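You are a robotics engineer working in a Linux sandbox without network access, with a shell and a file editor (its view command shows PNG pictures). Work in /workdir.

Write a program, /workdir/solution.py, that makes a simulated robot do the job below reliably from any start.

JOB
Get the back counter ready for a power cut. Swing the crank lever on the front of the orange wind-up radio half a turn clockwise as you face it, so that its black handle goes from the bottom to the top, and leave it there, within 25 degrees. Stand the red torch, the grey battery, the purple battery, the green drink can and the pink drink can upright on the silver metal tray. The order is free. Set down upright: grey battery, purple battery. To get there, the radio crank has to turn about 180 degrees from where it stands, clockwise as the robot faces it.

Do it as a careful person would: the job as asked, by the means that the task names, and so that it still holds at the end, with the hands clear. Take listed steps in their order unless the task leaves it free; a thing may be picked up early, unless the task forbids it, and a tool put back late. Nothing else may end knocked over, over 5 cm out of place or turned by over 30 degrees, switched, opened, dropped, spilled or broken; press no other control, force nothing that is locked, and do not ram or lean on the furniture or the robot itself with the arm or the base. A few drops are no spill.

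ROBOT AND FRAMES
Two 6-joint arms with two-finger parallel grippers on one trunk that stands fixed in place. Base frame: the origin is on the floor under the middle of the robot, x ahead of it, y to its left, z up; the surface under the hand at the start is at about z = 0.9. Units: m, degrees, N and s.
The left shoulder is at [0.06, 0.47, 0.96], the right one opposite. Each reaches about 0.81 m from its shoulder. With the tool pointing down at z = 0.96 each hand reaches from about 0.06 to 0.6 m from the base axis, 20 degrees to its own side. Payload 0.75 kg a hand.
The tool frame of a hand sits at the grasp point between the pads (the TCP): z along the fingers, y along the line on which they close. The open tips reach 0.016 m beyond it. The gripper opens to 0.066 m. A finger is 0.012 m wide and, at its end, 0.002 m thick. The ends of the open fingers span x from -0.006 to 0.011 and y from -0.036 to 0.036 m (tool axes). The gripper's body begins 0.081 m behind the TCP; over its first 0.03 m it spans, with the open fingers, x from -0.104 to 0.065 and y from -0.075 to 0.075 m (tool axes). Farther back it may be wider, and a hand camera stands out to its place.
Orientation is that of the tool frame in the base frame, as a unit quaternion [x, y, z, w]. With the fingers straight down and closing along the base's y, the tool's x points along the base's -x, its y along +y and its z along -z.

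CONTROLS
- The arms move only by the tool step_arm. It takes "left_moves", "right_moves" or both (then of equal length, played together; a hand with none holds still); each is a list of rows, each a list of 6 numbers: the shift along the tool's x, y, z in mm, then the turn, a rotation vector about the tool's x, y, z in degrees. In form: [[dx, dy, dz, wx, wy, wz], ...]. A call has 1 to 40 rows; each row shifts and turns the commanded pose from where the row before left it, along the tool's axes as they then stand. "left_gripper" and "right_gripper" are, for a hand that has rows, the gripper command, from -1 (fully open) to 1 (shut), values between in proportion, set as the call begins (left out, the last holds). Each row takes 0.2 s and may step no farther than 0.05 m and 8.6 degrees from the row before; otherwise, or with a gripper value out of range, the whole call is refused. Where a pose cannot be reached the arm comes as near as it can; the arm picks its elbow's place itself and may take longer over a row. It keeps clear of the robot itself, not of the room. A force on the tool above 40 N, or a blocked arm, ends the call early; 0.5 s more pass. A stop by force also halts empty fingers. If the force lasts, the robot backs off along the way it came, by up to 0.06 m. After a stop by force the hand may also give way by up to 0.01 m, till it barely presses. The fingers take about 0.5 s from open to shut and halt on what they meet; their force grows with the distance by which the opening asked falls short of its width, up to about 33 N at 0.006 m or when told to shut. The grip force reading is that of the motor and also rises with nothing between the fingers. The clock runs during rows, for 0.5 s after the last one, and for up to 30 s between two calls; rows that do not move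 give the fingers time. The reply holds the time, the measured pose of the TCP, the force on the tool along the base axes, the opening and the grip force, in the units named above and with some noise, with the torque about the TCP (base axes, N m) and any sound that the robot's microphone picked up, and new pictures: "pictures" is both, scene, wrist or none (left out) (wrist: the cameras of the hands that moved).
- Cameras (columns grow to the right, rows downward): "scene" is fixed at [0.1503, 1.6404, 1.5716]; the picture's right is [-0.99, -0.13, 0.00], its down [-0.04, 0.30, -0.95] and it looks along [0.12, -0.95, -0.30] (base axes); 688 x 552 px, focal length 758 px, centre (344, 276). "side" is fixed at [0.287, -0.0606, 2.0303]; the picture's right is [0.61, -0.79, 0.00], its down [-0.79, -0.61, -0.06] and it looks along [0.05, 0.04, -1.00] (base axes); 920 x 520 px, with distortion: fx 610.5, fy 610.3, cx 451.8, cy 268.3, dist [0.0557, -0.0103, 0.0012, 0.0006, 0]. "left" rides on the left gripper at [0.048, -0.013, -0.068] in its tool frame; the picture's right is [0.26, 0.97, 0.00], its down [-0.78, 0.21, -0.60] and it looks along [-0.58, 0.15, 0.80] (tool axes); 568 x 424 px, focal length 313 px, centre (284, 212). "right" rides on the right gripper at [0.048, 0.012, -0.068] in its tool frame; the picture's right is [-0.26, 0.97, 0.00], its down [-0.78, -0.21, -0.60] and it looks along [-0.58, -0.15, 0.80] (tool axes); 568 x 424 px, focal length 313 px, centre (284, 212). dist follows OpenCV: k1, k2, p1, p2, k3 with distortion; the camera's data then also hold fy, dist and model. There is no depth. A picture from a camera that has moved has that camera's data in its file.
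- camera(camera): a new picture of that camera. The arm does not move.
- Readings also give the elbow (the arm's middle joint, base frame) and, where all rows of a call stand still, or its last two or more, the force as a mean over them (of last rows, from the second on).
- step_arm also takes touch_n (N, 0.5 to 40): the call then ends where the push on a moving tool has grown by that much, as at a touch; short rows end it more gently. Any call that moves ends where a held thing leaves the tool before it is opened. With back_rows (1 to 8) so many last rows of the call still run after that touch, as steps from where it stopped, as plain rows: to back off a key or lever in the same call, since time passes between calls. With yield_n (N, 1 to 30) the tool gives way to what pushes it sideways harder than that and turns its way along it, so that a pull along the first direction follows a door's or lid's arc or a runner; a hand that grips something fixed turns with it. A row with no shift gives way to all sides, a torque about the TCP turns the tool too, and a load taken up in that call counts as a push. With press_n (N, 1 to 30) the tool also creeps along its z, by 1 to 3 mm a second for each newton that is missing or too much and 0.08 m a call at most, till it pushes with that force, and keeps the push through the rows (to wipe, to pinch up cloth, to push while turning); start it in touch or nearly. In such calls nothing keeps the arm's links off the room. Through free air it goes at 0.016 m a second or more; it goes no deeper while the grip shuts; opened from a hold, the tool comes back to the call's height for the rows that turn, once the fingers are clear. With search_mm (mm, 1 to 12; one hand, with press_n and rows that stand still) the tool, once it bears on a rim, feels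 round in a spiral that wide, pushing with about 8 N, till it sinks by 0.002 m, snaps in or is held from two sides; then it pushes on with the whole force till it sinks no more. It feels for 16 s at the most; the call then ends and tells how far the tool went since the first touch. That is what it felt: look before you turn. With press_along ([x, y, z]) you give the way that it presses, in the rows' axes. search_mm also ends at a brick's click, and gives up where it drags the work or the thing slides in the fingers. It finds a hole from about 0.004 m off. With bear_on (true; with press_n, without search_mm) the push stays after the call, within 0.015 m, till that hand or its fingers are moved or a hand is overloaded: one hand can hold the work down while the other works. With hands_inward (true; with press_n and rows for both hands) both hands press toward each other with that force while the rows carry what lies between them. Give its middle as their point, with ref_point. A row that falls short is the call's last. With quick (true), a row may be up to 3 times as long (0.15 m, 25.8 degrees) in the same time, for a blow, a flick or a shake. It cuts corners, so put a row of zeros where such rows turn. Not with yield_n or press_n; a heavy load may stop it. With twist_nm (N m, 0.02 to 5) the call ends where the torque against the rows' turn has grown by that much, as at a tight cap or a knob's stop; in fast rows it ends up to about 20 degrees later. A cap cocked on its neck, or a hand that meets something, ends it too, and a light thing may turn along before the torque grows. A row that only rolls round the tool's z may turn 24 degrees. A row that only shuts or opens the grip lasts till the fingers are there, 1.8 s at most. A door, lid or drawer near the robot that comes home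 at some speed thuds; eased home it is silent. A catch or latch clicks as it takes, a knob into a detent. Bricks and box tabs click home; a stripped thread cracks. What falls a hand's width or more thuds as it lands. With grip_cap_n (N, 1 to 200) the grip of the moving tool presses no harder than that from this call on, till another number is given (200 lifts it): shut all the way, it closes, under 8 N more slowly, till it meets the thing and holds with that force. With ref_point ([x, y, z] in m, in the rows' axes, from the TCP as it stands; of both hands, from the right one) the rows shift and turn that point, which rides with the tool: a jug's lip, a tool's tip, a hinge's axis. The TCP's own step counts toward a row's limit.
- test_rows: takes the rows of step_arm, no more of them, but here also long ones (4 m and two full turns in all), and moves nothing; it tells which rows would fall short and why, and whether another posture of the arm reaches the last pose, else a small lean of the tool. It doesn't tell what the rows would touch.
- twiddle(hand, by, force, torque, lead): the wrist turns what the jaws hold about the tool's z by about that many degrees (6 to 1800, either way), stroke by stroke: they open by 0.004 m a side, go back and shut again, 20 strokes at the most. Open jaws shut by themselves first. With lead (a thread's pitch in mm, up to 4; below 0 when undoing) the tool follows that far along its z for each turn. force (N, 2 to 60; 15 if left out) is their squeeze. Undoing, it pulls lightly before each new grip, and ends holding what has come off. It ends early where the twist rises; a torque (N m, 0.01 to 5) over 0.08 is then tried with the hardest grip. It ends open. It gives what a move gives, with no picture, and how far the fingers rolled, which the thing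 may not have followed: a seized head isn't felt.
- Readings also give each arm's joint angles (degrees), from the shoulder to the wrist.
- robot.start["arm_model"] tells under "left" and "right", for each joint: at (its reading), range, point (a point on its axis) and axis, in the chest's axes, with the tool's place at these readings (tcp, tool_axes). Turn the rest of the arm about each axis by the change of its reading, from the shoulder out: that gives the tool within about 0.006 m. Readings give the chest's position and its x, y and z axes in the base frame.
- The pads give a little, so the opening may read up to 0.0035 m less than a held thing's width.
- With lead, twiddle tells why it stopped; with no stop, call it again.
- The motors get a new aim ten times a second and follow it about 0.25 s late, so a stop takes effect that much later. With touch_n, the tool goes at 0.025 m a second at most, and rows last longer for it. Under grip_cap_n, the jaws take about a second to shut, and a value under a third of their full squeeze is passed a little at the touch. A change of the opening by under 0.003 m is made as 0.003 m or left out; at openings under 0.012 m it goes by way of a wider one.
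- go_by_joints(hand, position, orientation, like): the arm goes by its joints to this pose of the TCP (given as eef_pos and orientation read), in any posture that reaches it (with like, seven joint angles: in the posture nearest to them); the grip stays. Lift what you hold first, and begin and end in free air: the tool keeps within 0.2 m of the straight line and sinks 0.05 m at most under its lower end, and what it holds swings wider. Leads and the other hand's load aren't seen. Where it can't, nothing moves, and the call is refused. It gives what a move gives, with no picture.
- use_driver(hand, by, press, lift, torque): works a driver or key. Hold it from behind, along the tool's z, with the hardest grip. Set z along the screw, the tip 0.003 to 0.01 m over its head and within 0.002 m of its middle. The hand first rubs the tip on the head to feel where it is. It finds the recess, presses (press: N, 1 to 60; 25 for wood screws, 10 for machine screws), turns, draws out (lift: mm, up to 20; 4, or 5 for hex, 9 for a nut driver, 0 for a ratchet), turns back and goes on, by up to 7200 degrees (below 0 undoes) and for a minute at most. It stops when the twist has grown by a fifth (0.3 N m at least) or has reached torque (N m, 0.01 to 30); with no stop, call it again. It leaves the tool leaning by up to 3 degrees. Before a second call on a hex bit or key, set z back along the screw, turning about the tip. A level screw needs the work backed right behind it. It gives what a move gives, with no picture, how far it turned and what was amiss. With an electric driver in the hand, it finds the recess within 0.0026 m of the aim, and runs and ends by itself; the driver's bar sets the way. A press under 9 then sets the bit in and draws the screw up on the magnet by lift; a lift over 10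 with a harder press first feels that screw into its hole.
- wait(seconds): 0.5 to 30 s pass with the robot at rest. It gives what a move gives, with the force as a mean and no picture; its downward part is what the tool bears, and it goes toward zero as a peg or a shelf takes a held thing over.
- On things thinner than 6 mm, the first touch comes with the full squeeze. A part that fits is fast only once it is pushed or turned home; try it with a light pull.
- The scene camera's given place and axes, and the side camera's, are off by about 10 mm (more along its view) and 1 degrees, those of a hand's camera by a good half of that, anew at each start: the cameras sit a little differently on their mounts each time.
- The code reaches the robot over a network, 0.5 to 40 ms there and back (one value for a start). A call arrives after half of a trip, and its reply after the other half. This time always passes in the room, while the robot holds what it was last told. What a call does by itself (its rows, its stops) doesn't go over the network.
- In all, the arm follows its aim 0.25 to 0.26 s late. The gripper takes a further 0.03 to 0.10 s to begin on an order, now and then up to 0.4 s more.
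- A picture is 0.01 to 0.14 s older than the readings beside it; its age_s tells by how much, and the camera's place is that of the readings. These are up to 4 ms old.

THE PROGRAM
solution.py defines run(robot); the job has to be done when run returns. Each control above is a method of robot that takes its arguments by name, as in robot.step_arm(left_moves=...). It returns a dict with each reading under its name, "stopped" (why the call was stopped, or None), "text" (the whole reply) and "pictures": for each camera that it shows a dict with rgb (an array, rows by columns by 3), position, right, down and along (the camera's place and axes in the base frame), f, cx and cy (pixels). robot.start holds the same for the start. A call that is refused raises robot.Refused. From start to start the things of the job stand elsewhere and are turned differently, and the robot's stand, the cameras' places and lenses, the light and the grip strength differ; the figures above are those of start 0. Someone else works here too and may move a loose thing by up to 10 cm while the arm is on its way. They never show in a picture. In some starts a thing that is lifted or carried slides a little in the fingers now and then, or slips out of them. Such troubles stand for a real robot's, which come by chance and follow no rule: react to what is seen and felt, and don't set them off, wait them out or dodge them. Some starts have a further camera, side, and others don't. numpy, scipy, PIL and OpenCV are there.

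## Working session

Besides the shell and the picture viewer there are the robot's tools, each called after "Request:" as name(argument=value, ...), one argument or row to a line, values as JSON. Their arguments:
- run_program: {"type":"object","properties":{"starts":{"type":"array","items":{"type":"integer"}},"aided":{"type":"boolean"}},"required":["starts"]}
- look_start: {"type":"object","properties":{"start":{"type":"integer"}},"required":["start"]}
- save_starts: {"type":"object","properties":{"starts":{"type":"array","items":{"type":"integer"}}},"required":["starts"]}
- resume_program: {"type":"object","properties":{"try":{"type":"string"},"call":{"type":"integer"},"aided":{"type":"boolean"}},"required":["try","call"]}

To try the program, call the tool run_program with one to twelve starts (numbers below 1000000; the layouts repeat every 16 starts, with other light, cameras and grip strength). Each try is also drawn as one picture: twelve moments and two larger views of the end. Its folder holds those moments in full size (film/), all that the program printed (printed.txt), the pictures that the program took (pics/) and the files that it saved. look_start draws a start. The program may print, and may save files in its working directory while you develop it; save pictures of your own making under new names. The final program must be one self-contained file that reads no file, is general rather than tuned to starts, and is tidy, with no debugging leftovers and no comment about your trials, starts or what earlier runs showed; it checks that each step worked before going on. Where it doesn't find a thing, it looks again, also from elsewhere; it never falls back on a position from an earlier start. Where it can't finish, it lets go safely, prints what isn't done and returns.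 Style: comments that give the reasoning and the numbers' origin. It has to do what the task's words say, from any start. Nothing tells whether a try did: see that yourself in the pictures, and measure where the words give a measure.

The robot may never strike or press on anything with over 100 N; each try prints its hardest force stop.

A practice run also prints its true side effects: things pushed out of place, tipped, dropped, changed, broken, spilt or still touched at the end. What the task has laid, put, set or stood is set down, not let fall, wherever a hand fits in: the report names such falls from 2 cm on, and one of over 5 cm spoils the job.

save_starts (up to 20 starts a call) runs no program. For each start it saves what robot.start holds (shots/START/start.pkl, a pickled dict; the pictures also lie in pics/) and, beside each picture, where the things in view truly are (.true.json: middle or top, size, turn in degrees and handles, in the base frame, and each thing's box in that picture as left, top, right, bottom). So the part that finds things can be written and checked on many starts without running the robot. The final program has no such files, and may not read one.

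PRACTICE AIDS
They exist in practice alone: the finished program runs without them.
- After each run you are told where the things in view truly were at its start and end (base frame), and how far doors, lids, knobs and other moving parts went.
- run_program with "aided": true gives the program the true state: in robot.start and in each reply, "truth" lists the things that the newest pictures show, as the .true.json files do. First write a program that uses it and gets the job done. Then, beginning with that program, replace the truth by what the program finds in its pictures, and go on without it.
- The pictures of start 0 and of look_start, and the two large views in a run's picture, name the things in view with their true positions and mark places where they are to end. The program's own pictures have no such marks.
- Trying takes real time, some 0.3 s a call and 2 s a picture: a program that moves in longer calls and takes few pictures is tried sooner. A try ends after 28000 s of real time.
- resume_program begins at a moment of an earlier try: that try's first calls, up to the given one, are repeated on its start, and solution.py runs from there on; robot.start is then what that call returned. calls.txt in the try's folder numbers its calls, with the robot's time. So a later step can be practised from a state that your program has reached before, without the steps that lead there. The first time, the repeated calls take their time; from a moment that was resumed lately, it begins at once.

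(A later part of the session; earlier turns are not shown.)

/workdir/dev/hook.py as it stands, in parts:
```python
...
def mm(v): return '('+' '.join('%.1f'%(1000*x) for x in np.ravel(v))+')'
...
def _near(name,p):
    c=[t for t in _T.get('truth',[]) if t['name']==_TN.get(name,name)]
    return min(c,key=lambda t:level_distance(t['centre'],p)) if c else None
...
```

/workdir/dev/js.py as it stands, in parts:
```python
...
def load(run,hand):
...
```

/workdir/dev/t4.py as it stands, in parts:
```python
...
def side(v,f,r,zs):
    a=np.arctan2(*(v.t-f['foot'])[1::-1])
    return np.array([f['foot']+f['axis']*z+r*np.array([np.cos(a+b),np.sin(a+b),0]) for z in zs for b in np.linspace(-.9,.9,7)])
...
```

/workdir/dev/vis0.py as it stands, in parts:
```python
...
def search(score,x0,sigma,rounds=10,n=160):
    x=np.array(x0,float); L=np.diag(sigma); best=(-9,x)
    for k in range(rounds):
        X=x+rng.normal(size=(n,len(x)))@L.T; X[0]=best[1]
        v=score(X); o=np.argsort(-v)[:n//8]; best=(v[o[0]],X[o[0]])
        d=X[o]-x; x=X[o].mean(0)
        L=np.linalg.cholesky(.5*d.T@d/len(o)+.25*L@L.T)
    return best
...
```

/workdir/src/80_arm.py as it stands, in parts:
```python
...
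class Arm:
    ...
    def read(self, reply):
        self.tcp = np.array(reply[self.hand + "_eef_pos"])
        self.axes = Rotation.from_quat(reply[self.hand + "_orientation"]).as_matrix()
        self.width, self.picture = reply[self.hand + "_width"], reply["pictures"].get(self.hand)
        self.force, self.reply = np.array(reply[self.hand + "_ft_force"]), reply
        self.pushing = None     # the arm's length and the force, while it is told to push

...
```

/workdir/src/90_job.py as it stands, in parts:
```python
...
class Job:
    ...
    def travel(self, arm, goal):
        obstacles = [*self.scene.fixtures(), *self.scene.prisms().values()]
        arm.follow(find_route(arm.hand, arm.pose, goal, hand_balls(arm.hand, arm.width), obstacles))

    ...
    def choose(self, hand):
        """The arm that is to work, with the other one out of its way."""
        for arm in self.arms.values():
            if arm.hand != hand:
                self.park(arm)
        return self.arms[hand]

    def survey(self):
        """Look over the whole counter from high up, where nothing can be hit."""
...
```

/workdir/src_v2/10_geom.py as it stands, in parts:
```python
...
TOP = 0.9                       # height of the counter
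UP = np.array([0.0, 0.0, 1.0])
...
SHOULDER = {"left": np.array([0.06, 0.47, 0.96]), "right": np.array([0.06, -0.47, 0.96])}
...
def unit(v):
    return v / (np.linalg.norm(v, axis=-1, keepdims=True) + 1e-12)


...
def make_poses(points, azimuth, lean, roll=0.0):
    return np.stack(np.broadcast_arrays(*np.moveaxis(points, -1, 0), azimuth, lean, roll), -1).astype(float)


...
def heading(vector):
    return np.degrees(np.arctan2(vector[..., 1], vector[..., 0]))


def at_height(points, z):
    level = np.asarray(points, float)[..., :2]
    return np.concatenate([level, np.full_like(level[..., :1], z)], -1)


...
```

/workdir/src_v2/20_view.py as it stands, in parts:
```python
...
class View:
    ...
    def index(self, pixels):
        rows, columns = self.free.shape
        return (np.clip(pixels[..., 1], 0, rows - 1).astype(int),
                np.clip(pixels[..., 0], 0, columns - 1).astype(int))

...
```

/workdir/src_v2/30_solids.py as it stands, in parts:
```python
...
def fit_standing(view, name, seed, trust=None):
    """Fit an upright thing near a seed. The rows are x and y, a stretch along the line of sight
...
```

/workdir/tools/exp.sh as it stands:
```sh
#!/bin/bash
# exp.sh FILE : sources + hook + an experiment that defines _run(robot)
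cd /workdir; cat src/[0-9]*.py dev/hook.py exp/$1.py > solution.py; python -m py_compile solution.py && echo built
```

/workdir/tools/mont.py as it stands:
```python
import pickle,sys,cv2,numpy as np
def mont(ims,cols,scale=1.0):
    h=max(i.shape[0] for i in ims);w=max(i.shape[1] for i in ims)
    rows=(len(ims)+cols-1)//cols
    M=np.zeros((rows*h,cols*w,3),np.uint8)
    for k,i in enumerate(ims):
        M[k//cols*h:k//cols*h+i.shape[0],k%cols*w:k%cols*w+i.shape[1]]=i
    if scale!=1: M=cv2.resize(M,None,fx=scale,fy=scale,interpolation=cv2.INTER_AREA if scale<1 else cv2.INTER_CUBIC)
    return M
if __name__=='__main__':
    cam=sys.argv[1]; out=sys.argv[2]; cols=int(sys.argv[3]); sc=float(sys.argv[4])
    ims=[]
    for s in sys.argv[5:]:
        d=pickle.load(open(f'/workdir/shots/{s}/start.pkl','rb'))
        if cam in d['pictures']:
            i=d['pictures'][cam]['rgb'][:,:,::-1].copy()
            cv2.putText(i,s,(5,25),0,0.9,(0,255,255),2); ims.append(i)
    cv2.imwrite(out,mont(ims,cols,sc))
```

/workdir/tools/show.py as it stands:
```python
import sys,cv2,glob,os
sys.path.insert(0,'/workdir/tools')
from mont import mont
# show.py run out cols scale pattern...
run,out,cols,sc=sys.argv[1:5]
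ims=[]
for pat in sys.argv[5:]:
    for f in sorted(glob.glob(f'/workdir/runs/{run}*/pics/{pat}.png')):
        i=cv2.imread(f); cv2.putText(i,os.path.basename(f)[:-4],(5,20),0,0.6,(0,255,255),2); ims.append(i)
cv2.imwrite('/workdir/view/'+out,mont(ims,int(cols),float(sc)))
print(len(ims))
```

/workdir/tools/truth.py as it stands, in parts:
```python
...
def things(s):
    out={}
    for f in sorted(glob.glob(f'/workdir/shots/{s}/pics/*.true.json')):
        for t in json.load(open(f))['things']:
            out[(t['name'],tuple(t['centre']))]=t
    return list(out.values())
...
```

View /workdir/view/a.png

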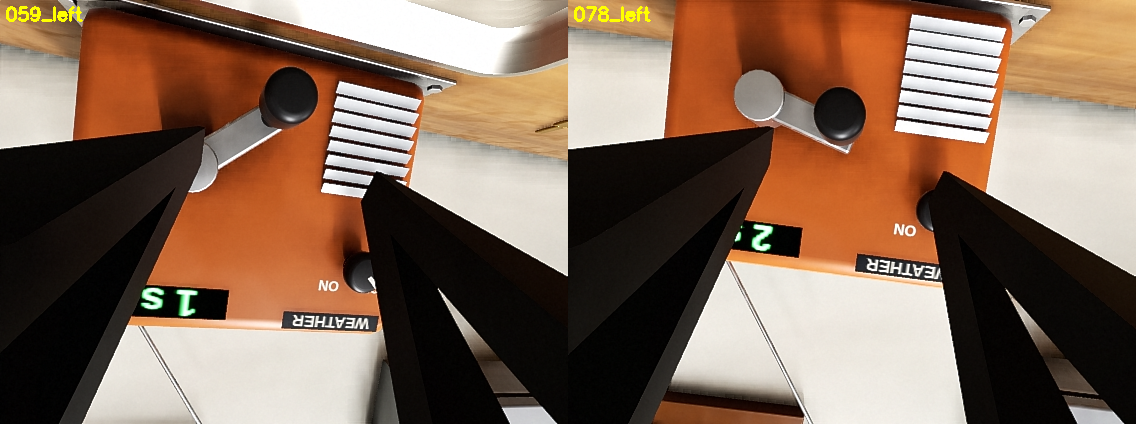

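View /workdir/runs/019_start39/film.png

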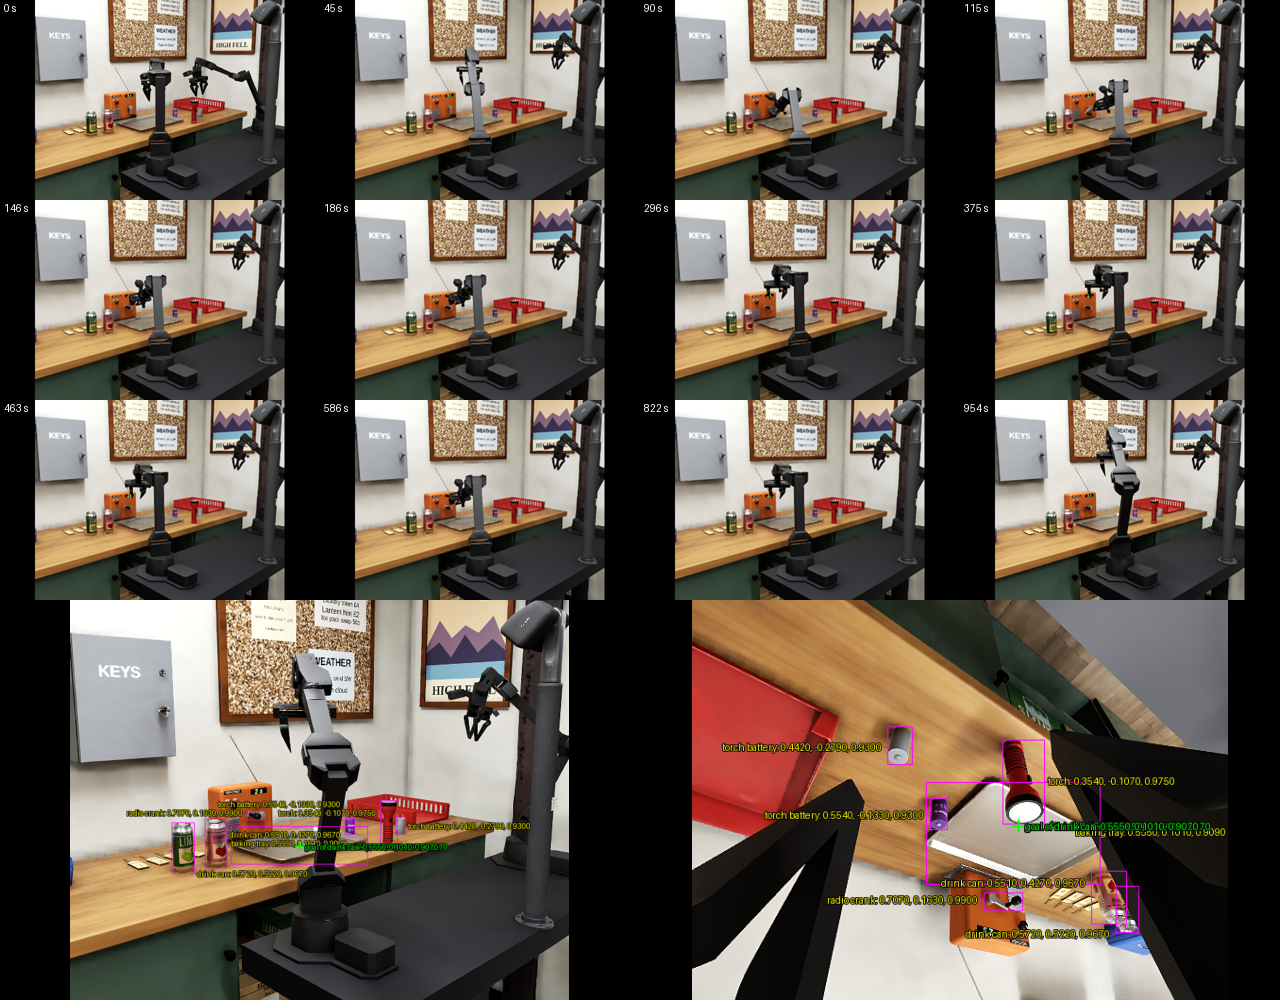

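```bash
cd /workdir && grep -l "left the tool" runs/*/trace.txt; for f in $(grep -l "left the tool" runs/*/trace.txt); do echo == $f; grep -B5 -A6 "left the tool" $f | cut -c1-170; done; ls runs | wc -l; for d in runs/*; do echo -n "$(basename $d):$(grep -c 'set_down/fingers' $d/trace.txt 2>/dev/null) "; done
```

```text
runs/011_start4/trace.txt
runs/019_start37/trace.txt
== runs/011_start4/trace.txt
[103]    r settle/shift t238 (513 -238 984.0) lag (-2.3 -1.2 -3.2) r0.3 F -14,-9,-3 w53.8 g0
[104]    r pick/look t239 (513 -238 984.0) lag (-2.3 -1.2 -3.2) r0.3 F -14,-10,-2 w53.8 g0
[105]    r pick/shift t241 (517 -237 944.6) lag (1.5 0.2 1.9) r1.0 F 1,3,6 w53.8 g0
[106]    r pick/fingers t244 (518 -237 943.4) lag (2.7 -0.4 0.7) r1.1 F 1,2,5 w29.3 g21
[107]    r rise/shift t246 (514 -240 955.2) lag (-0.8 -3.0 -25.5) r2.2 F 1,-1,-11 w29.3 g21
[108] STOPPED  (right hand): the held thing left the tool; the commanded pose is now the measured one
[108]    r rise/shift t248 (516 -238 985.0) lag (0.0 0.0 0.0) r0.0 F 1,-0,-0 w0.0 g15
[108] tray [0.485 0.14  1.762] (10.4 -5.3) -1.1 {'basket': array([ 0.61 , -0.496,  0.019]), 'cash box': array([0.689, 0.915, 3.127])} [0.687 0.146 0.985]
[109]    r park/travel t254 (170 -311 1271.1) lag (-4.3 -4.9 1.1) r1.2 F -6,-4,-18 w0.0 g15
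[110]    l view_tray/travel t258 (389 214 1179.9) lag (-1.5 0.4 -0.1) r0.5 F -15,10,-16 w65.5 g0
[111]    l view_tray/look t259 (389 214 1179.9) lag (-1.5 0.4 -0.1) r0.5 F -15,10,-16 w65.5 g0
[112]    l park/travel t263 (215 348 1267.7) lag (-2.9 1.1 -2.3) r1.0 F -6,2,-16 w65.5 g0
== runs/019_start37/trace.txt
[232]    l settle/shift t485 (485 268 987.6) lag (-1.1 -4.1 6.2) r1.9 F 2,-2,7 w65.9 g0
[233]    l pick/fingers t487 (486 269 986.7) lag (-0.4 -3.2 5.3) r1.9 F -3,1,4 w57.6 g20
[234]    l rise/shift t489 (484 272 996.5) lag (-2.1 0.2 -22.9) r2.5 F 1,-2,-15 w57.6 g19
[235]    l rise/shift t491 (485 272 1024.0) lag (-1.4 0.5 -23.6) r2.6 F 2,-1,-15 w57.6 g18
[235] hover check 0.51 seen 0.41 side (-1.4) ahead (0.4) up (0.3)
[236] STOPPED  (left hand): the held thing left the tool; the commanded pose is now the measured one
[236]    l stand_on_tray/carry t494 (413 199 1051.3) lag (0.0 0.0 0.0) r0.0 F -2,1,6 w4.2 g4
[236] SETBACK stopped in row 9 (left hand): the held thing left the tool; the commanded pose is now the measured one
[237]    l withdraw/fingers t496 (414 200 1051.0) lag (0.3 1.1 -0.3) r0.4 F -4,2,-1 w65.6 g0
[238]    l work/withdraw t498 (397 217 1086.1) lag (0.6 -1.4 -16.1) r2.0 F 0,-2,-10 w65.6 g0
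[239]    l look_for/travel t501 (321 271 1118.5) lag (2.8 -0.8 -11.5) r1.8 F 1,1,-10 w65.6 g0
[240]    l look_for/look t501 (321 271 1118.5) lag (2.8 -0.8 -11.5) r1.8 F 3,0,-10 w65.6 g0
[241]    l look_for/travel t504 (374 231 1198.5) lag (0.2 1.4 -1.5) r0.5 F -17,14,-20 w65.6 g0
[242]    l look_for/look t505 (374 231 1198.6) lag (0.2 1.4 -1.4) r0.5 F -16,14,-20 w65.6 g0
49
003_start0: 004_start4: 005_start1: 005_start2: 005_start3: 005_start5: 006_start10: 006_start11: 006_start12: 006_start13: 006_start14: 006_start15: 006_start16: 006_start20: 006_start6: 006_start7: 006_start8: 006_start9: 007_start1: 007_start2: 007_start3: 008_start4:0 009_start4:0 010_start4:2 011_start11:0 011_start13:0 011_start2:0 011_start4:1 012_start13:0 013_start13:0 014_start13:0 015_start11:0 015_start13:0 015_start2:0 016_start11:0 016_start13:0 017_start11:0 018_start23:0 018_start24:0 018_start25:0 018_start27:0 019_start32:5 019_start33:5 019_start34:5 019_start35:5 019_start36:5 019_start37:4 019_start38:5 019_start39:0 
```

```bash
cd /workdir && for s in 32 33 35 37 38; do echo == $s; awk '/^\[[0-9]+\]    [lr] /{h=$2; w=$3} / see /{ if ($0 ~ /rng 0.[12]/) print h,w,$0}' runs/019_start$s/trace.txt | sed -E 's/at \([^)]*\)//; s/tilt [0-9.]+//' | sort -s -k1,1 | cut -c1-130; done
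```

```text
== 32
l preview/look [148] see green can 1.04 seen 1.00 rng 0.28  err (6.5 -5.4)  axis [ 1.1 -3. ]
l stand_on_tray/look [151] see green can 0.85 seen 0.58 rng 0.18  err (0.3 -10.6)  axis [-1.4 -1.2]
l set_down/look [173] see green can 0.73 seen 0.62 rng 0.17  err (6.6 -4.0)  axis [-1.2 -3.5]
l preview/look [232] see pink can 0.95 seen 1.00 rng 0.28  err (5.1 -5.3)  axis [ 0.6 -3.3]
l stand_on_tray/look [235] see pink can 0.95 seen 0.66 rng 0.18  err (6.2 -1.4)  axis [ 0.3 -4.2]
l set_down/look [258] see grey battery 0.75 seen 0.76 rng 0.27  err (-42.0 11.0)  axis [-2.2  1.4]
l set_down/look [258] see pink can 0.82 seen 0.68 rng 0.17  err (4.4 -0.5)  axis [-1.5 -3.3]
r preview/look [119] see grey battery 1.16 seen 1.00 rng 0.27  err (2.4 -3.1)  axis [-0.7  3.7]
r stand_on_tray/look [122] see grey battery 1.23 seen 1.00 rng 0.15  err (3.1 -0.7)  axis [-0.8  3.5]
r set_down/look [145] see grey battery 1.07 seen 1.00 rng 0.14  err (0.2 4.1)  axis [-2.5  2.8]
r preview/look [176] see red torch 1.12 seen 1.00 rng 0.26  err (4.5 -1.7)  axis [-1.3  3.4]
r stand_on_tray/look [179] see red torch 1.02 seen 0.61 rng 0.18  err (2.0 1.9)  axis [-1.6  3.6]
r stand_on_tray/look [179] see purple battery 1.33 seen 1.00 rng 0.29  err (3.7 3.1)  axis [-2.1  3.6]
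r set_down/look [201] see red torch 1.06 seen 0.60 rng 0.18  err (0.2 3.1)  axis [-2.   3.1]
r preview/look [203] see purple battery 1.28 seen 1.00 rng 0.29  err (3.3 -0.5)  axis [-0.9  3.3]
r stand_on_tray/look [206] see purple battery 1.38 seen 0.94 rng 0.14  err (2.9 2.8)  axis [-1.3  3.7]
r set_down/look [229] see red torch 1.12 seen 0.86 rng 0.20  err (-0.7 4.7)  axis [-2.6  2.9]
r set_down/look [229] see grey battery 0.72 seen 1.00 rng 0.23  err (-2.7 3.1)  axis [-2.8  2. ]
r set_down/look [229] see purple battery 1.30 seen 1.00 rng 0.14  err (0.6 2.6)  axis [-2.4  3. ]
r view_tray/look [263] see pink can 0.73 seen 0.78 rng 0.29  err (3.6 2.6)  axis [-0.2 -2.1]
== 33
l stand_on_tray/look [93] see pink can 0.78 seen 0.61 rng 0.21  err (6.2 6.1)  axis [1.  1.5]
l set_down/look [116] see pink can 0.91 seen 0.70 rng 0.20  err (4.9 4.1)  axis [1.5 2.4]
l preview/look [201] see green can 1.11 seen 1.00 rng 0.28  err (5.9 1.7)  axis [0.9 1.8]
l stand_on_tray/look [204] see green can 0.95 seen 0.62 rng 0.18  err (5.0 -2.2)  axis [1.1 1.9]
l set_down/look [226] see green can 0.97 seen 0.68 rng 0.17  err (5.3 -6.1)  axis [-0.   0.7]
l set_down/look [226] see pink can 0.99 seen 0.53 rng 0.23  err (-1.7 10.8)  axis [0.9 1.6]
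r work/survey [9] see red torch 1.16 seen 0.79 rng 0.25  err (0.2 -2.9)  axis [-0.5  2.3]
r preview/look [17] see purple battery 1.13 seen 0.68 rng 0.25  err (0.6 -0.5)  axis [-0.5  1.2]
r preview/look [119] see red torch 1.13 seen 1.00 rng 0.27  err (9.9 -6.2)  axis [1.1 1.1]
r stand_on_tray/look [122] see red torch 1.10 seen 0.65 rng 0.19  err (2.7 -1.9)  axis [-0.   0.3]
r set_down/look [143] see red torch 1.10 seen 0.67 rng 0.18  err (0.6 2.5)  axis [ 0.  -0.1]
r set_down/look [143] see pink can 0.93 seen 0.47 rng 0.24  err (3.0 3.7)  axis [ 0.7 -1. ]
r preview/look [145] see grey battery 1.04 seen 1.00 rng 0.29  err (-0.2 -6.6)  axis [-0.9  0.6]
r stand_on_tray/look [148] see grey battery 1.02 seen 1.00 rng 0.15  err (1.7 1.4)  axis [-0.7  0.2]
r set_down/look [170] see red torch 1.14 seen 0.64 rng 0.20  err (1.4 1.2)  axis [0.1 0. ]
r set_down/look [170] see grey battery 0.94 seen 1.00 rng 0.15  err (0.2 2.1)  axis [0.1 0.3]
r set_down/look [170] see pink can 0.64 seen 0.70 rng 0.22  err (-0.2 -0.2)  axis [-0.2 -0.2]
r preview/look [172] see purple battery 1.30 seen 1.00 rng 0.29  err (1.8 -4.0)  axis [-1.   1.1]
r stand_on_tray/look [175] see purple battery 1.29 seen 1.00 rng 0.16  err (0.6 4.9)  axis [0.6 0.3]
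r set_down/look [198] see grey battery 0.67 seen 0.63 rng 0.21  err (-3.4 -2.8)  axis [ 1.6 -0. ]
r set_down/look [198] see purple battery 1.26 seen 1.00 rng 0.15  err (-0.6 3.8)  axis [0.8 0.5]
== 35
l preview/look [131] see pink can 1.15 seen 0.78 rng 0.28  err (-2.5 -5.5)  axis [ 0.  -1.1]
l stand_on_tray/look [134] see pink can 0.97 seen 0.62 rng 0.18  err (6.7 1.9)  axis [ 0.3 -3.4]
l set_down/look [155] see pink can 0.94 seen 0.63 rng 0.17  err (0.9 -2.7)  axis [-1.3 -2.5]
l preview/look [214] see green can 1.00 seen 1.00 rng 0.28  err (4.8 -9.4)  axis [ 1.  -1.2]
l stand_on_tray/look [217] see green can 1.08 seen 0.71 rng 0.18  err (5.1 -2.3)  axis [ 1.6 -2.1]
l set_down/look [236] see red torch 0.81 seen 0.79 rng 0.26  err (3.0 -8.7)  axis [-1.1 -0.3]
l set_down/look [236] see purple battery 1.31 seen 0.78 rng 0.28  err (-6.5 -0.1)  axis [-0.7 -1.1]
l set_down/look [236] see green can 0.97 seen 0.71 rng 0.18  err (3.8 -0.3)  axis [-1.4 -0.4]
l set_down/look [236] see pink can 0.71 seen 0.87 rng 0.27  err (1.5 -7.7)  axis [-1.8 -2. ]
r look_for/look [100] see purple battery 1.21 seen 1.00 rng 0.29  err (2.6 1.3)  axis [-1.3  0.2]
r preview/look [102] see red torch 1.13 seen 1.00 rng 0.28  err (3.5 0.9)  axis [-1.2 -0. ]
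r stand_on_tray/look [105] see red torch 1.15 seen 0.71 rng 0.19  err (1.2 3.0)  axis [-0.8 -0. ]
r stand_on_tray/look [105] see grey battery 1.08 seen 0.60 rng 0.25  err (-0.4 2.3)  axis [-1.8 -0.4]
r set_down/look [128] see red torch 1.09 seen 0.68 rng 0.19  err (0.2 4.1)  axis [-1.4 -0.9]
r stand_on_tray/look [161] see grey battery 1.10 seen 1.00 rng 0.16  err (3.2 2.2)  axis [-2.4  0.5]
r stand_on_tray/look [161] see purple battery 1.31 seen 0.42 rng 0.27  err (11.8 6.8)  axis [-0.9  1.7]
r set_down/look [183] see grey battery 1.12 seen 1.00 rng 0.16  err (0.5 5.3)  axis [-1.6 -0.8]
r stand_on_tray/look [188] see purple battery 1.37 seen 1.00 rng 0.16  err (1.3 4.0)  axis [-1.7  0.3]
r set_down/look [211] see red torch 0.97 seen 0.63 rng 0.21  err (-0.7 4.4)  axis [-0.5 -0.2]
r set_down/look [211] see grey battery 0.74 seen 0.51 rng 0.24  err (-1.6 6.3)  axis [-0.4  0.2]
r set_down/look [211] see purple battery 1.21 seen 1.00 rng 0.16  err (-0.9 4.8)  axis [-0.2  0.2]
r view_tray/look [241] see green can 0.84 seen 1.00 rng 0.29  err (-1.3 0.9)  axis [ 0.  -0.9]
== 37
l preview/look [125] see pink can 1.09 seen 1.00 rng 0.28  err (2.7 -11.9)  axis [-5.  -6.9]
l look_for/look [132] see green can 0.86 seen 0.75 rng 0.29  err (-12.8 -1.2)  axis [-6.5 -4.2]
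l look_for/look [132] see pink can 1.05 seen 1.00 rng 0.27  err (2.9 -11.6)  axis [-4.9 -6.9]
l preview/look [134] see green can 0.85 seen 0.75 rng 0.29  err (-11.9 -0.8)  axis [-6.2 -3.9]
l preview/look [134] see pink can 1.05 seen 1.00 rng 0.27  err (3.8 -11.1)  axis [-4.5 -6.7]
l look_for/look [141] see green can 0.84 seen 0.78 rng 0.29  err (-12.5 -2.2)  axis [-6.4 -4.4]
l look_for/look [141] see pink can 1.08 seen 1.00 rng 0.27  err (4.2 -11.8)  axis [-4.7 -7. ]
l preview/look [143] see green can 1.19 seen 1.00 rng 0.28  err (-0.1 -12.8)  axis [-6.4 -5.2]
l preview/look [143] see pink can 0.70 seen 0.63 rng 0.29  err (22.3 -18.4)  axis [-2.  -6.6]
l stand_on_tray/look [146] see green can 0.94 seen 0.67 rng 0.17  err (6.4 -18.5)  axis [-0.9 -5.8]
l set_down/look [168] see green can 0.73 seen 0.57 rng 0.17  err (-3.7 -8.7)  axis [-5.2 -3.6]
l preview/look [224] see pink can 1.01 seen 1.00 rng 0.27  err (3.0 -10.6)  axis [-4.8 -6.9]
l stand_on_tray/look [227] see pink can 0.83 seen 0.54 rng 0.16  err (-2.9 -10.9)  axis [-3.9 -6.6]
r stand_on_tray/look [95] see purple battery 1.27 seen 0.83 rng 0.13  err (3.1 -0.9)  axis [-1.5  2. ]
r set_down/look [122] see purple battery 1.28 seen 0.85 rng 0.13  err (3.1 -4.8)  axis [0.1 2.8]
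r preview/look [171] see red torch 1.14 seen 1.00 rng 0.26  err (-1.4 11.2)  axis [ 0.3 -0.1]
r stand_on_tray/look [174] see red torch 1.12 seen 0.67 rng 0.18  err (1.1 2.6)  axis [-0.5  1.8]
r stand_on_tray/look [174] see grey battery 0.89 seen 1.00 rng 0.29  err (8.8 7.7)  axis [-0.2  2.1]
r set_down/look [196] see red torch 0.98 seen 0.61 rng 0.18  err (0.1 -1.5)  axis [-1.4  0.8]
r set_down/look [196] see purple battery 1.25 seen 1.00 rng 0.29  err (0.7 7.6)  axis [-2.   1.7]
r preview/look [198] see grey battery 1.10 seen 1.00 rng 0.29  err (0.2 9.2)  axis [-0.1 -0.3]
r stand_on_tray/look [201] see grey battery 1.19 seen 1.00 rng 0.14  err (1.7 1.5)  axis [-1.6  1.3]
r set_down/look [221] see grey battery 0.94 seen 1.00 rng 0.14  err (-0.2 0.1)  axis [-2.1 -1.5]
r set_down/look [221] see purple battery 0.76 seen 1.00 rng 0.21  err (-3.5 5.5)  axis [-2.3 -2.5]
r view_tray/look [343] see red torch 0.87 seen 1.00 rng 0.27  err (-1.9 0.5)  axis [ 0.9 -1. ]
== 38
l preview/look [93] see green can 0.83 seen 1.00 rng 0.26  err (6.0 4.7)  axis [-1.1  3.2]
l preview/look [93] see pink can 0.96 seen 0.58 rng 0.29  err (3.0 12.0)  axis [-0.1  3.4]
l stand_on_tray/look [96] see green can 0.99 seen 0.67 rng 0.18  err (1.0 -1.7)  axis [-0.2  5. ]
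l stand_on_tray/look [96] see pink can 1.15 seen 0.76 rng 0.24  err (-7.5 0.2)  axis [-2.3  3.9]
l set_down/look [117] see green can 0.91 seen 0.70 rng 0.18  err (1.4 -3.0)  axis [1.2 4.2]
l preview/look [203] see pink can 1.26 seen 1.00 rng 0.29  err (7.6 10.7)  axis [-1.5  2.2]
l stand_on_tray/look [206] see pink can 1.23 seen 0.72 rng 0.18  err (4.1 3.4)  axis [-1.6  4. ]
l set_down/look [229] see grey battery 0.87 seen 1.00 rng 0.26  err (6.3 0.0)  axis [1.7 2.8]
l set_down/look [229] see pink can 0.88 seen 0.69 rng 0.19  err (3.0 -4.8)  axis [1.8 3.2]
r work/survey [9] see red torch 1.20 seen 0.88 rng 0.27  err (7.5 -5.7)  axis [0.7 2.1]
r stand_on_tray/look [123] see grey battery 1.11 seen 1.00 rng 0.17  err (-2.6 5.3)  axis [0.3 0.6]
r set_down/look [145] see grey battery 0.87 seen 1.00 rng 0.16  err (6.6 -3.0)  axis [-0.5  2.5]
r set_down/look [145] see green can 0.85 seen 0.94 rng 0.24  err (8.1 -0.6)  axis [-0.9  1.5]
r stand_on_tray/look [150] see purple battery 1.34 seen 1.00 rng 0.17  err (2.4 0.6)  axis [0.9 2. ]
r set_down/look [173] see purple battery 1.27 seen 1.00 rng 0.16  err (2.9 -0.8)  axis [0.4 2.1]
r preview/look [175] see red torch 1.12 seen 1.00 rng 0.28  err (6.1 -0.8)  axis [1.3 2.6]
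r stand_on_tray/look [178] see red torch 1.13 seen 0.65 rng 0.20  err (3.8 -1.8)  axis [0.7 2.6]
r set_down/look [200] see red torch 1.01 seen 0.66 rng 0.20  err (1.1 -2.9)  axis [-0.1  1.7]
r view_tray/look [234] see pink can 0.66 seen 0.88 rng 0.29  err (1.7 -5.2)  axis [-0.1  2. ]
```

```bash
cd /workdir && sed -n '/^\[125\]/,/^\[168\] see/p' runs/019_start37/trace.txt | cut -c1-160 | grep -v PLAN | head -70; sed -n '/^\[224\]/,/^\[236\] SETB/p' runs/019_start37/trace.txt | cut -c1-160; cat runs/019_start37/printed.txt; ls runs/019_start37/pics | grep left.png | tr '\n' ' '
```

```text
[125]    l preview/look t267 (366 322 1117.0) lag (-5.3 3.4 -3.0) r1.1 F -12,4,-9 w65.9 g0
[125] see pink can 1.09 seen 1.00 rng 0.28 at (483.3 261.5) err (2.7 -11.9) tilt 0 axis [-5.  -6.9]
[126]    l stand_on_tray/fingers t271 (366 322 1117.0) lag (-5.3 3.4 -3.0) r1.1 F -11,4,-10 w65.9 g0
[127]    l stand_on_tray/travel t275 (464 308 1063.2) lag (-4.1 1.1 -1.8) r1.2 F -15,-1,-6 w65.9 g0
[128]    l stand_on_tray/look t276 (464 308 1063.2) lag (-4.1 1.1 -1.8) r1.2 F -15,-0,-6 w65.9 g0
[128] SETBACK the pink can isn't where it was
[129]    l withdraw/fingers t278 (464 308 1063.2) lag (-4.1 1.1 -1.8) r1.2 F -16,-1,-6 w65.9 g0
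[130]    l work/withdraw t281 (460 335 1097.7) lag (1.2 1.4 -15.6) r2.3 F 2,-2,-10 w65.9 g0
[131]    l look_for/travel t285 (377 318 1119.6) lag (1.1 3.0 -10.4) r1.1 F 0,1,-9 w65.9 g0
[132]    l look_for/look t286 (377 318 1119.6) lag (1.1 3.0 -10.4) r1.1 F 0,1,-11 w65.9 g0
[132] see green can 0.86 seen 0.75 rng 0.29 at (444.1 171.7) err (-12.8 -1.2) tilt 0 axis [-6.5 -4.2]
[132] see pink can 1.05 seen 1.00 rng 0.27 at (484.9 260.4) err (2.9 -11.6) tilt 0 axis [-4.9 -6.9]
[133]    l preview/travel t289 (378 316 1114.5) lag (1.1 3.0 -5.5) r1.0 F 11,-5,10 w65.9 g0
[134]    l preview/look t290 (378 316 1114.5) lag (1.1 3.0 -5.5) r1.0 F 12,-4,10 w65.9 g0
[134] see green can 0.85 seen 0.75 rng 0.29 at (438.5 173.5) err (-11.9 -0.8) tilt 0 axis [-6.2 -3.9]
[134] see pink can 1.05 seen 1.00 rng 0.27 at (485.3 260.7) err (3.8 -11.1) tilt 0 axis [-4.5 -6.7]
[135]    l stand_on_tray/fingers t293 (378 316 1114.5) lag (1.1 3.0 -5.5) r1.0 F 13,-4,10 w65.9 g0
[136]    l stand_on_tray/travel t297 (466 307 1063.0) lag (-4.0 1.1 -2.0) r1.1 F -16,-1,-6 w65.9 g0
[137]    l stand_on_tray/look t298 (466 307 1063.0) lag (-4.0 1.1 -2.0) r1.1 F -15,-1,-6 w65.9 g0
[137] SETBACK the pink can isn't where it was
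[138]    l withdraw/fingers t300 (466 307 1063.0) lag (-4.0 1.1 -2.0) r1.1 F -15,-0,-5 w65.9 g0
[139]    l work/withdraw t303 (462 334 1097.4) lag (1.3 1.4 -15.9) r2.2 F -0,-2,-10 w65.9 g0
[140]    l look_for/travel t307 (378 316 1120.3) lag (0.3 2.8 -9.7) r1.2 F -0,2,-9 w65.9 g0
[141]    l look_for/look t308 (378 316 1120.3) lag (0.3 2.8 -9.7) r1.2 F -0,2,-10 w65.9 g0
[141] see green can 0.84 seen 0.78 rng 0.29 at (435.6 173.6) err (-12.5 -2.2) tilt 0 axis [-6.4 -4.4]
[141] see pink can 1.08 seen 1.00 rng 0.27 at (486.2 260.2) err (4.2 -11.8) tilt 0 axis [-4.7 -7. ]
[142]    l preview/travel t312 (342 250 1117.3) lag (0.9 2.1 -2.7) r0.8 F 11,-7,9 w65.9 g0
[143]    l preview/look t312 (342 250 1117.3) lag (0.9 2.1 -2.7) r0.8 F 11,-7,10 w65.9 g0
[143] see green can 1.19 seen 1.00 rng 0.28 at (440.5 168.1) err (-0.1 -12.8) tilt 0 axis [-6.4 -5.2]
[143] see pink can 0.70 seen 0.63 rng 0.29 at (494.6 257.1) err (22.3 -18.4) tilt 0 axis [-2.  -6.6]
[144]    l stand_on_tray/fingers t316 (342 250 1117.3) lag (0.9 2.1 -2.7) r0.8 F 10,-6,10 w65.9 g0
[145]    l stand_on_tray/travel t319 (393 178 1071.2) lag (-0.8 2.6 6.2) r1.8 F 1,1,5 w65.9 g0
[146]    l stand_on_tray/look t320 (393 178 1071.2) lag (-0.8 2.6 6.2) r1.7 F 1,0,6 w65.9 g0
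[146] see green can 0.94 seen 0.67 rng 0.17 at (448.1 160.7) err (6.4 -18.5) tilt 0 axis [-0.9 -5.8]
[147]    l stand_on_tray/pick t323 (449 167 1073.8) lag (-3.6 2.9 1.4) r1.0 F -12,11,-5 w65.9 g0
[148]    l settle/shift t324 (451 164 1074.1) lag (-4.0 2.4 1.7) r1.1 F -11,11,-6 w65.9 g0
[149]    l pick/look t325 (451 164 1074.1) lag (-4.0 2.4 1.7) r1.1 F -11,11,-6 w65.9 g0
[150]    l pick/shift t328 (455 161 1015.5) lag (-0.2 -0.7 8.1) r1.7 F 1,-2,7 w65.9 g0
[151]    l settle/shift t329 (453 163 1006.7) lag (-0.5 -0.6 5.8) r1.5 F 3,-4,7 w65.9 g0
[152]    l pick/fingers t331 (453 164 1006.8) lag (-0.3 -0.4 5.9) r1.5 F 1,1,3 w57.0 g18
[153]    l rise/shift t333 (451 164 1021.9) lag (-2.2 -0.4 -17.0) r1.4 F -2,2,-12 w55.0 g20
[154]    l rise/shift t334 (451 163 1038.1) lag (-1.8 -0.8 -23.7) r1.9 F 1,-1,-14 w55.0 g19
[155]    l rise/shift t335 (452 163 1045.3) lag (-1.2 -1.3 -23.2) r1.9 F 2,-3,-12 w55.0 g20
[155] hover check 0.72 seen 0.41 side (6.2) ahead (5.0) up (-6.0)
[156]    l stand_on_tray/carry t339 (452 -28 1066.1) lag (-0.6 3.6 -2.4) r0.3 F -16,22,-12 w55.0 g20
[157]    l set_down/shift t340 (453 -29 1059.6) lag (0.2 2.4 3.1) r0.4 F 4,-3,5 w55.0 g20
[158]    l set_down/shift t342 (453 -29 1048.6) lag (0.2 2.4 4.1) r0.4 F 3,-4,5 w55.0 g20
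[159]    l set_down/shift t343 (453 -29 1036.7) lag (0.3 2.6 4.2) r0.4 F 3,-3,5 w55.0 g19
[160]    l set_down/shift t344 (453 -28 1025.0) lag (0.1 3.1 4.5) r0.4 F 3,-4,5 w55.0 g20
[161]    l set_down/shift t345 (453 -29 1019.6) lag (0.2 2.2 4.1) r0.4 F 3,-3,5 w55.0 g20
[162]    l set_down/shift t346 (454 -30 1017.5) lag (0.9 0.7 7.0) r0.9 F 5,-7,7 w55.0 g20
[163]    l set_down/shift t347 (454 -31 1017.6) lag (1.3 -0.2 12.1) r1.2 F 4,-5,9 w55.0 g20
[164]    l set_down/fingers t349 (452 -32 1014.2) lag (-0.8 -1.2 8.7) r1.2 F 4,-5,7 w65.9 g0
[165]    l rise/shift t351 (451 -32 1064.2) lag (-2.0 -0.9 -9.7) r0.5 F -10,11,-10 w65.9 g0
[166]    l rise/shift t352 (451 -31 1085.9) lag (-1.9 -0.1 -6.4) r0.3 F -11,13,-11 w65.9 g0
[167]    l stand_on_tray/set_down t354 (426 3 1084.4) lag (0.8 -3.1 -15.2) r1.2 F 15,-20,8 w65.9 g0
[168]    l set_down/look t355 (426 3 1084.4) lag (0.8 -3.1 -15.2) r1.2 F 13,-20,7 w65.9 g0
[168] see grey battery 1.11 seen 1.00 rng 0.55 at (458.9 -460.2) err (-45.1 -26.2) tilt 0 axis [-8.  -5.5]
[224]    l preview/look t470 (382 314 1118.4) lag (-4.4 4.2 -1.6) r1.0 F -9,3,-5 w65.9 g0
[224] see pink can 1.01 seen 1.00 rng 0.27 at (489.7 259.3) err (3.0 -10.6) tilt 0 axis [-4.8 -6.9]
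[224] PLAN 0.29 ['pink cl'] [  0.49    0.259   0.995 -41.119  45.      0.   ] [  0.35   -0.041   0.995 -45.483  45.      0.   ]
[225]    l stand_on_tray/fingers t473 (382 314 1118.4) lag (-4.4 4.2 -1.6) r1.0 F -9,4,-4 w65.9 g0
[226]    l stand_on_tray/travel t476 (452 290 1069.7) lag (-1.6 0.0 4.7) r1.8 F 0,-1,8 w65.9 g0
[227]    l stand_on_tray/look t476 (452 290 1069.7) lag (-1.6 0.0 4.7) r1.8 F 1,-1,8 w65.9 g0
[227] see pink can 0.83 seen 0.54 rng 0.16 at (482.7 260.5) err (-2.9 -10.9) tilt 0 axis [-3.9 -6.6]
[228]    l stand_on_tray/pick t480 (481 274 1050.2) lag (-3.9 3.6 -1.5) r1.5 F -13,6,-3 w65.9 g0
[229]    l settle/shift t480 (484 271 1050.1) lag (-4.2 3.5 -1.6) r1.5 F -14,6,-4 w65.9 g0
[230]    l pick/look t481 (484 271 1050.1) lag (-4.2 3.5 -1.6) r1.5 F -12,6,-4 w65.9 g0
[231]    l pick/shift t484 (487 266 993.3) lag (-0.9 -2.3 6.6) r1.8 F 2,-1,8 w65.9 g0
[232]    l settle/shift t485 (485 268 987.6) lag (-1.1 -4.1 6.2) r1.9 F 2,-2,7 w65.9 g0
[233]    l pick/fingers t487 (486 269 986.7) lag (-0.4 -3.2 5.3) r1.9 F -3,1,4 w57.6 g20
[234]    l rise/shift t489 (484 272 996.5) lag (-2.1 0.2 -22.9) r2.5 F 1,-2,-15 w57.6 g19
[235]    l rise/shift t491 (485 272 1024.0) lag (-1.4 0.5 -23.6) r2.6 F 2,-1,-15 w57.6 g18
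[235] hover check 0.51 seen 0.41 side (-1.4) ahead (0.4) up (0.3)
[236] STOPPED  (left hand): the held thing left the tool; the commanded pose is now the measured one
[236]    l stand_on_tray/carry t494 (413 199 1051.3) lag (0.0 0.0 0.0) r0.0 F -2,1,6 w4.2 g4
[236] SETBACK stopped in row 9 (left hand): the held thing left the tool; the commanded pose is now the measured one
Setback: the pink can isn't where it was
Setback: the pink can isn't where it was
Setback: stopped in row 9 (left hand): the held thing left the tool; the commanded pose is now the measured one
Setback: a pose is out of reach
Setback: a pose is out of reach
Setback: a pose is out of reach
Setback: a pose is out of reach
Setback: a pose is out of reach
Setback: a pose is out of reach
Setback: a pose is out of reach
Setback: a pose is out of reach
Setback: a pose is out of reach
Setback: a pose is out of reach
calls 344 time 813.4 cpu 125
000_left.png 002_left.png 003_left.png 005_left.png 015_left.png 152_left.png 156_left.png 160_left.png 162_left.png 166_left.png 171_left.png 173_left.png 176_left.png 180_left.png 200_left.png 261_left.png 265_left.png 268_left.png 279_left.png 281_left.png 290_left.png 292_left.png 301_left.png 303_left.png 311_left.png 314_left.png 322_left.png 325_left.png 333_left.png 335_left.png 344_left.png 346_left.png 355_left.png 357_left.png 366_left.png 368_left.png 376_left.png 378_left.png 387_left.png 
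```

```bash
cd /workdir && export OMP_NUM_THREADS=1 && python tools/show.py 019_start37 a.png 3 0.9 156_left 176_left 180_left 265_left 268_left 279_left
```

```text
6
```

View /workdir/view/a.png

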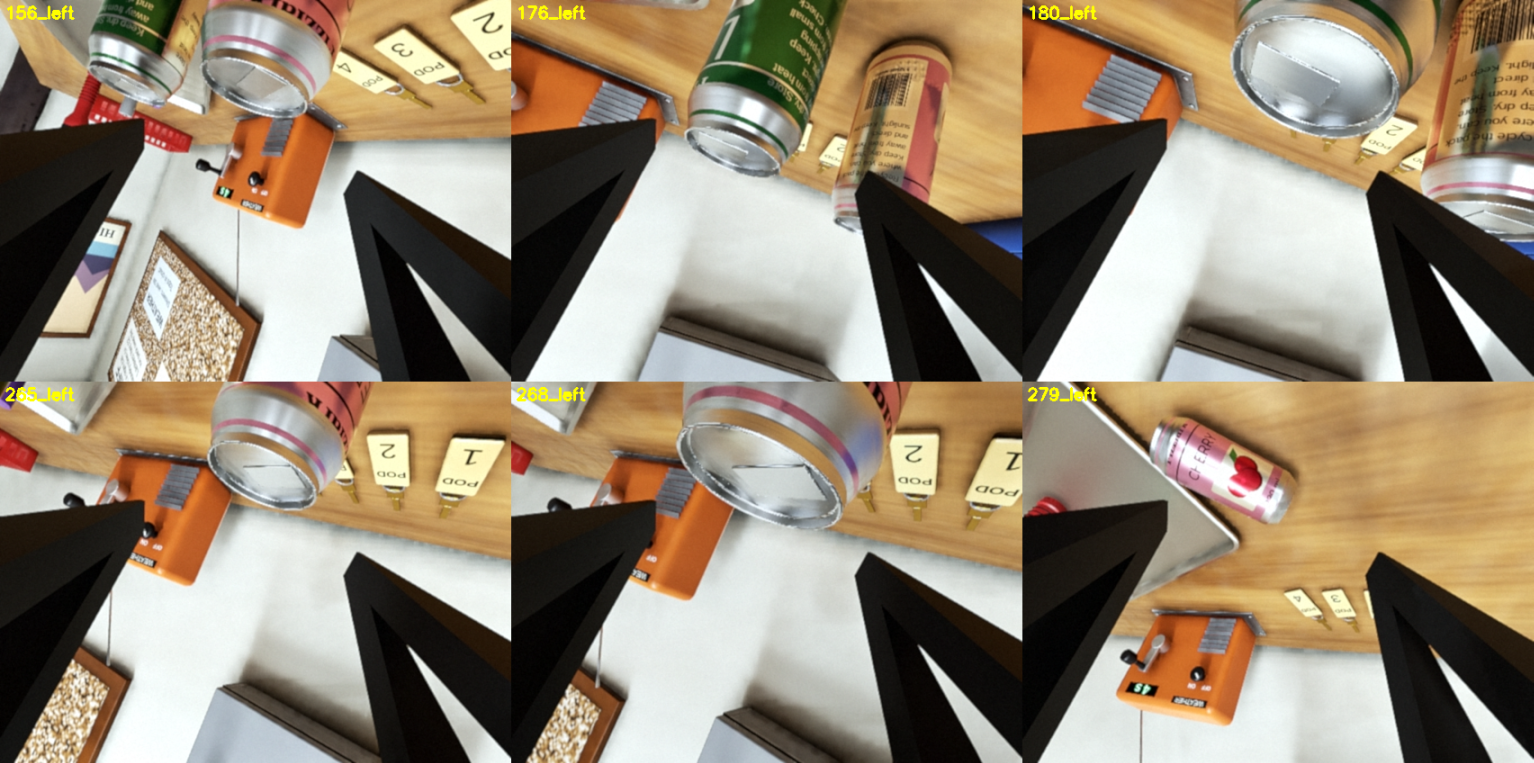

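```bash
cd /workdir && cat > dev/g1.py <<'E'
import re,pickle,glob,numpy as np,sys
from scipy.spatial.transform import Rotation as R
np.set_printoptions(precision=1,suppress=True,linewidth=200)
TN={'red torch':'torch','grey battery':'torch battery','purple battery':'torch battery','green can':'drink can','pink can':'drink can'}
H={'torch':.135,'torch battery':.04,'drink can':.095}
rows=[]
for d in sorted(glob.glob('runs/019_*')):
    L=pickle.load(open(d+'/log.pkl','rb')); T=open(d+'/trace.txt').read().split('\n')
    for k,l in enumerate(T):
        if 'set_down/fingers' in l:
            i=int(l[1:l.index(']')])-1; hand={'l':'left','r':'right'}[l.split()[1]]
            rel=np.array(L[i-1][2][hand+'_eef_pos']); side=R.from_quat(L[i-1][2][hand+'_orientation']).as_matrix()[:,1]; ahead=np.cross(side,[0,0,1])
            m=next(j for j in range(k,k+12) if 'set_down/look' in T[j]); j=int(T[m][1:T[m].index(']')])-1
            look=np.array(L[j][2][hand+'_eef_pos'])
            for s in T[m+1:m+6]:
                g=re.search(r'see (\w+ \w+) .* at \((.*?)\) err \((.*?)\) tilt .* axis \[(.*?)\]',s)
                if not g: break
                at,err,ax=(np.array(g[q].split(),float) for q in (2,3,4))
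                if np.hypot(*(at/1000-rel[:2]))>.03: continue
                t=min([t for t in L[j][2]['truth'] if t['name']==TN[g[1]]],key=lambda t:np.hypot(*(np.array(t['centre'])-rel)[:2]))
                e=1000*(rel-t['centre'])[:2]; h=look[2]-.904-H[t['name']]
                tiltterm=-np.radians(ax)*h*1000
                rows.append([e@side[:2],err@side[:2],tiltterm@side[:2],e@ahead[:2],err@ahead[:2],tiltterm@ahead[:2]])
                print(d[-2:],hand[0],g[1].ljust(15),np.array(rows[-1]))
A=np.array(rows)
for o in (0,3):
    y=A[:,o]-A[:,o+1]; x=A[:,o+2]
    print('place-based rms %.1f mean %.1f; foot-based rms %.1f mean %.1f; slope %.2f'%(np.sqrt((y**2).mean()),y.mean(),np.sqrt(((y-x)**2).mean()),(y-x).mean(),x@y/(x@x)))
E
python dev/g1.py
```

```text
32 r grey battery    [ 1.5  2.4 -2.8  4.2  3.3 -0.5]
32 l green can       [ 7.4  1.2  3.2  7.4  7.6 -1.2]
32 r red torch       [-1.7  2.1 -2.8  7.7  2.3 -0.5]
32 r purple battery  [ 0.6  1.2 -3.4  3.7  2.4 -0.7]
32 l pink can        [ 5.7  2.6  3.6  7.6  3.6 -1.2]
33 l pink can        [ 1.5  6.4 -2.9  6.1  0.1  0.9]
33 r red torch       [1.6 1.2 0.  5.5 2.3 0.1]
33 r grey battery    [ 3.   1.1 -0.1  3.   1.8 -0.3]
33 r purple battery  [ 3.8  1.7  0.6  4.7  3.4 -0.7]
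33 l green can       [ 1.4  1.6 -0.3  6.9  7.9  0.6]
34 r purple battery  [ 2.7 -0.4  1.4  3.8  4.2  0.8]
34 r red torch       [ 1.9 -2.1  2.2  5.3  0.4  2.4]
34 l green can       [ 7.7  5.4  2.7  2.7  3.3 -0.5]
34 r grey battery    [ 2.  -1.   1.7  3.2  2.3  1.9]
34 l pink can        [11.2  6.7  3.3  5.2  2.7 -0.9]
35 r red torch       [ 3.   2.5 -0.4  7.3  3.3  1.3]
35 l pink can        [-0.3 -0.9  2.8  4.5  2.7 -1.3]
35 r grey battery    [ 3.1  3.2 -0.6  5.7  4.3  1.5]
35 r purple battery  [ 2.6  1.5 -0.2  5.9  4.6 -0.2]
35 l green can       [4.  2.6 1.5 4.5 2.8 0.8]
36 l red torch       [ 7.6  3.4  0.2 -4.  -2.1 -0.5]
36 r purple battery  [ 2.1  2.7 -0.6  5.5  4.4  1.2]
36 l green can       [ 0.9 -1.1 -1.   7.4  0.5  1.1]
36 r grey battery    [ 4.1  5.1 -0.1  3.3  2.2  1.5]
36 l pink can        [ 1.  -1.9 -0.1  4.2  0.1  1.1]
37 r purple battery  [-8.3 -5.  -2.3  5.7  2.8 -0.2]
37 l green can       [-1.3 -8.3  9.4  8.4  4.5  0.6]
37 r red torch       [-1.  -1.2 -1.4  2.4 -1.   0.4]
37 r grey battery    [-3.2  0.2 -1.6  3.7  0.   1.9]
38 l green can       [-4.1 -0.9 -4.9  9.6  3.2  3.1]
38 r grey battery    [-8.7 -6.9 -1.7  3.7  2.3 -1.2]
38 r purple battery  [-3.3 -2.6 -0.9 -0.3  1.5 -1.3]
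38 r red torch       [-3.4 -2.6 -0.9  2.1 -1.6 -1. ]
38 l pink can        [-5.9 -0.6 -5.   4.8  5.6  2. ]
place-based rms 3.0 mean 0.6; foot-based rms 1.7 mean 0.6; slope 0.91
place-based rms 3.1 mean 2.2; foot-based rms 2.9 mean 1.8; slope 1.05
```

```bash
cd /workdir && cat > exp/tilt.py <<'E'

def _run(robot):
    j=Job(robot); j.survey(); sc=j.scene
    for hand,name in (('left','pink can'),('right','red torch')):
        arm=j.choose(hand); th=sc.things[name]; sp=th.place-SHOULDER[hand]
        for lean in (35,):
          for back,z,side in ((.13,1.07,0),(.13,1.13,0),(.13,1.19,0),(.13,1.07,0),(.13,1.07,.05),(.13,1.07,-.05),(.09,1.07,0),(.19,1.07,0)):
            u=unit(sp*[1,1,0]); p=at_height(th.place-back*u+side*np.cross(UP,u),z)
            j.travel(arm,make_poses(p,heading(sp),lean)); v=arm.look()
            g=max((fit_standing(v,name,th.place,.02) for _ in range(3)),key=lambda g:g.score)
            t=_near(name,g.place); F=np.array([u,np.cross(UP,u),UP]); c=at_height(t['centre'],TOP); h=.095
            print(hand,lean,back,z,side,'%.2f'%g.score,'foot',mm(F@(g.foot+g.axis*h-c-h*UP)),'place',mm(F@(g.place-c)),'axis',np.degrees(F@g.axis)[:2].round(1))
E
tools/exp.sh tilt
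```

```text
built
```

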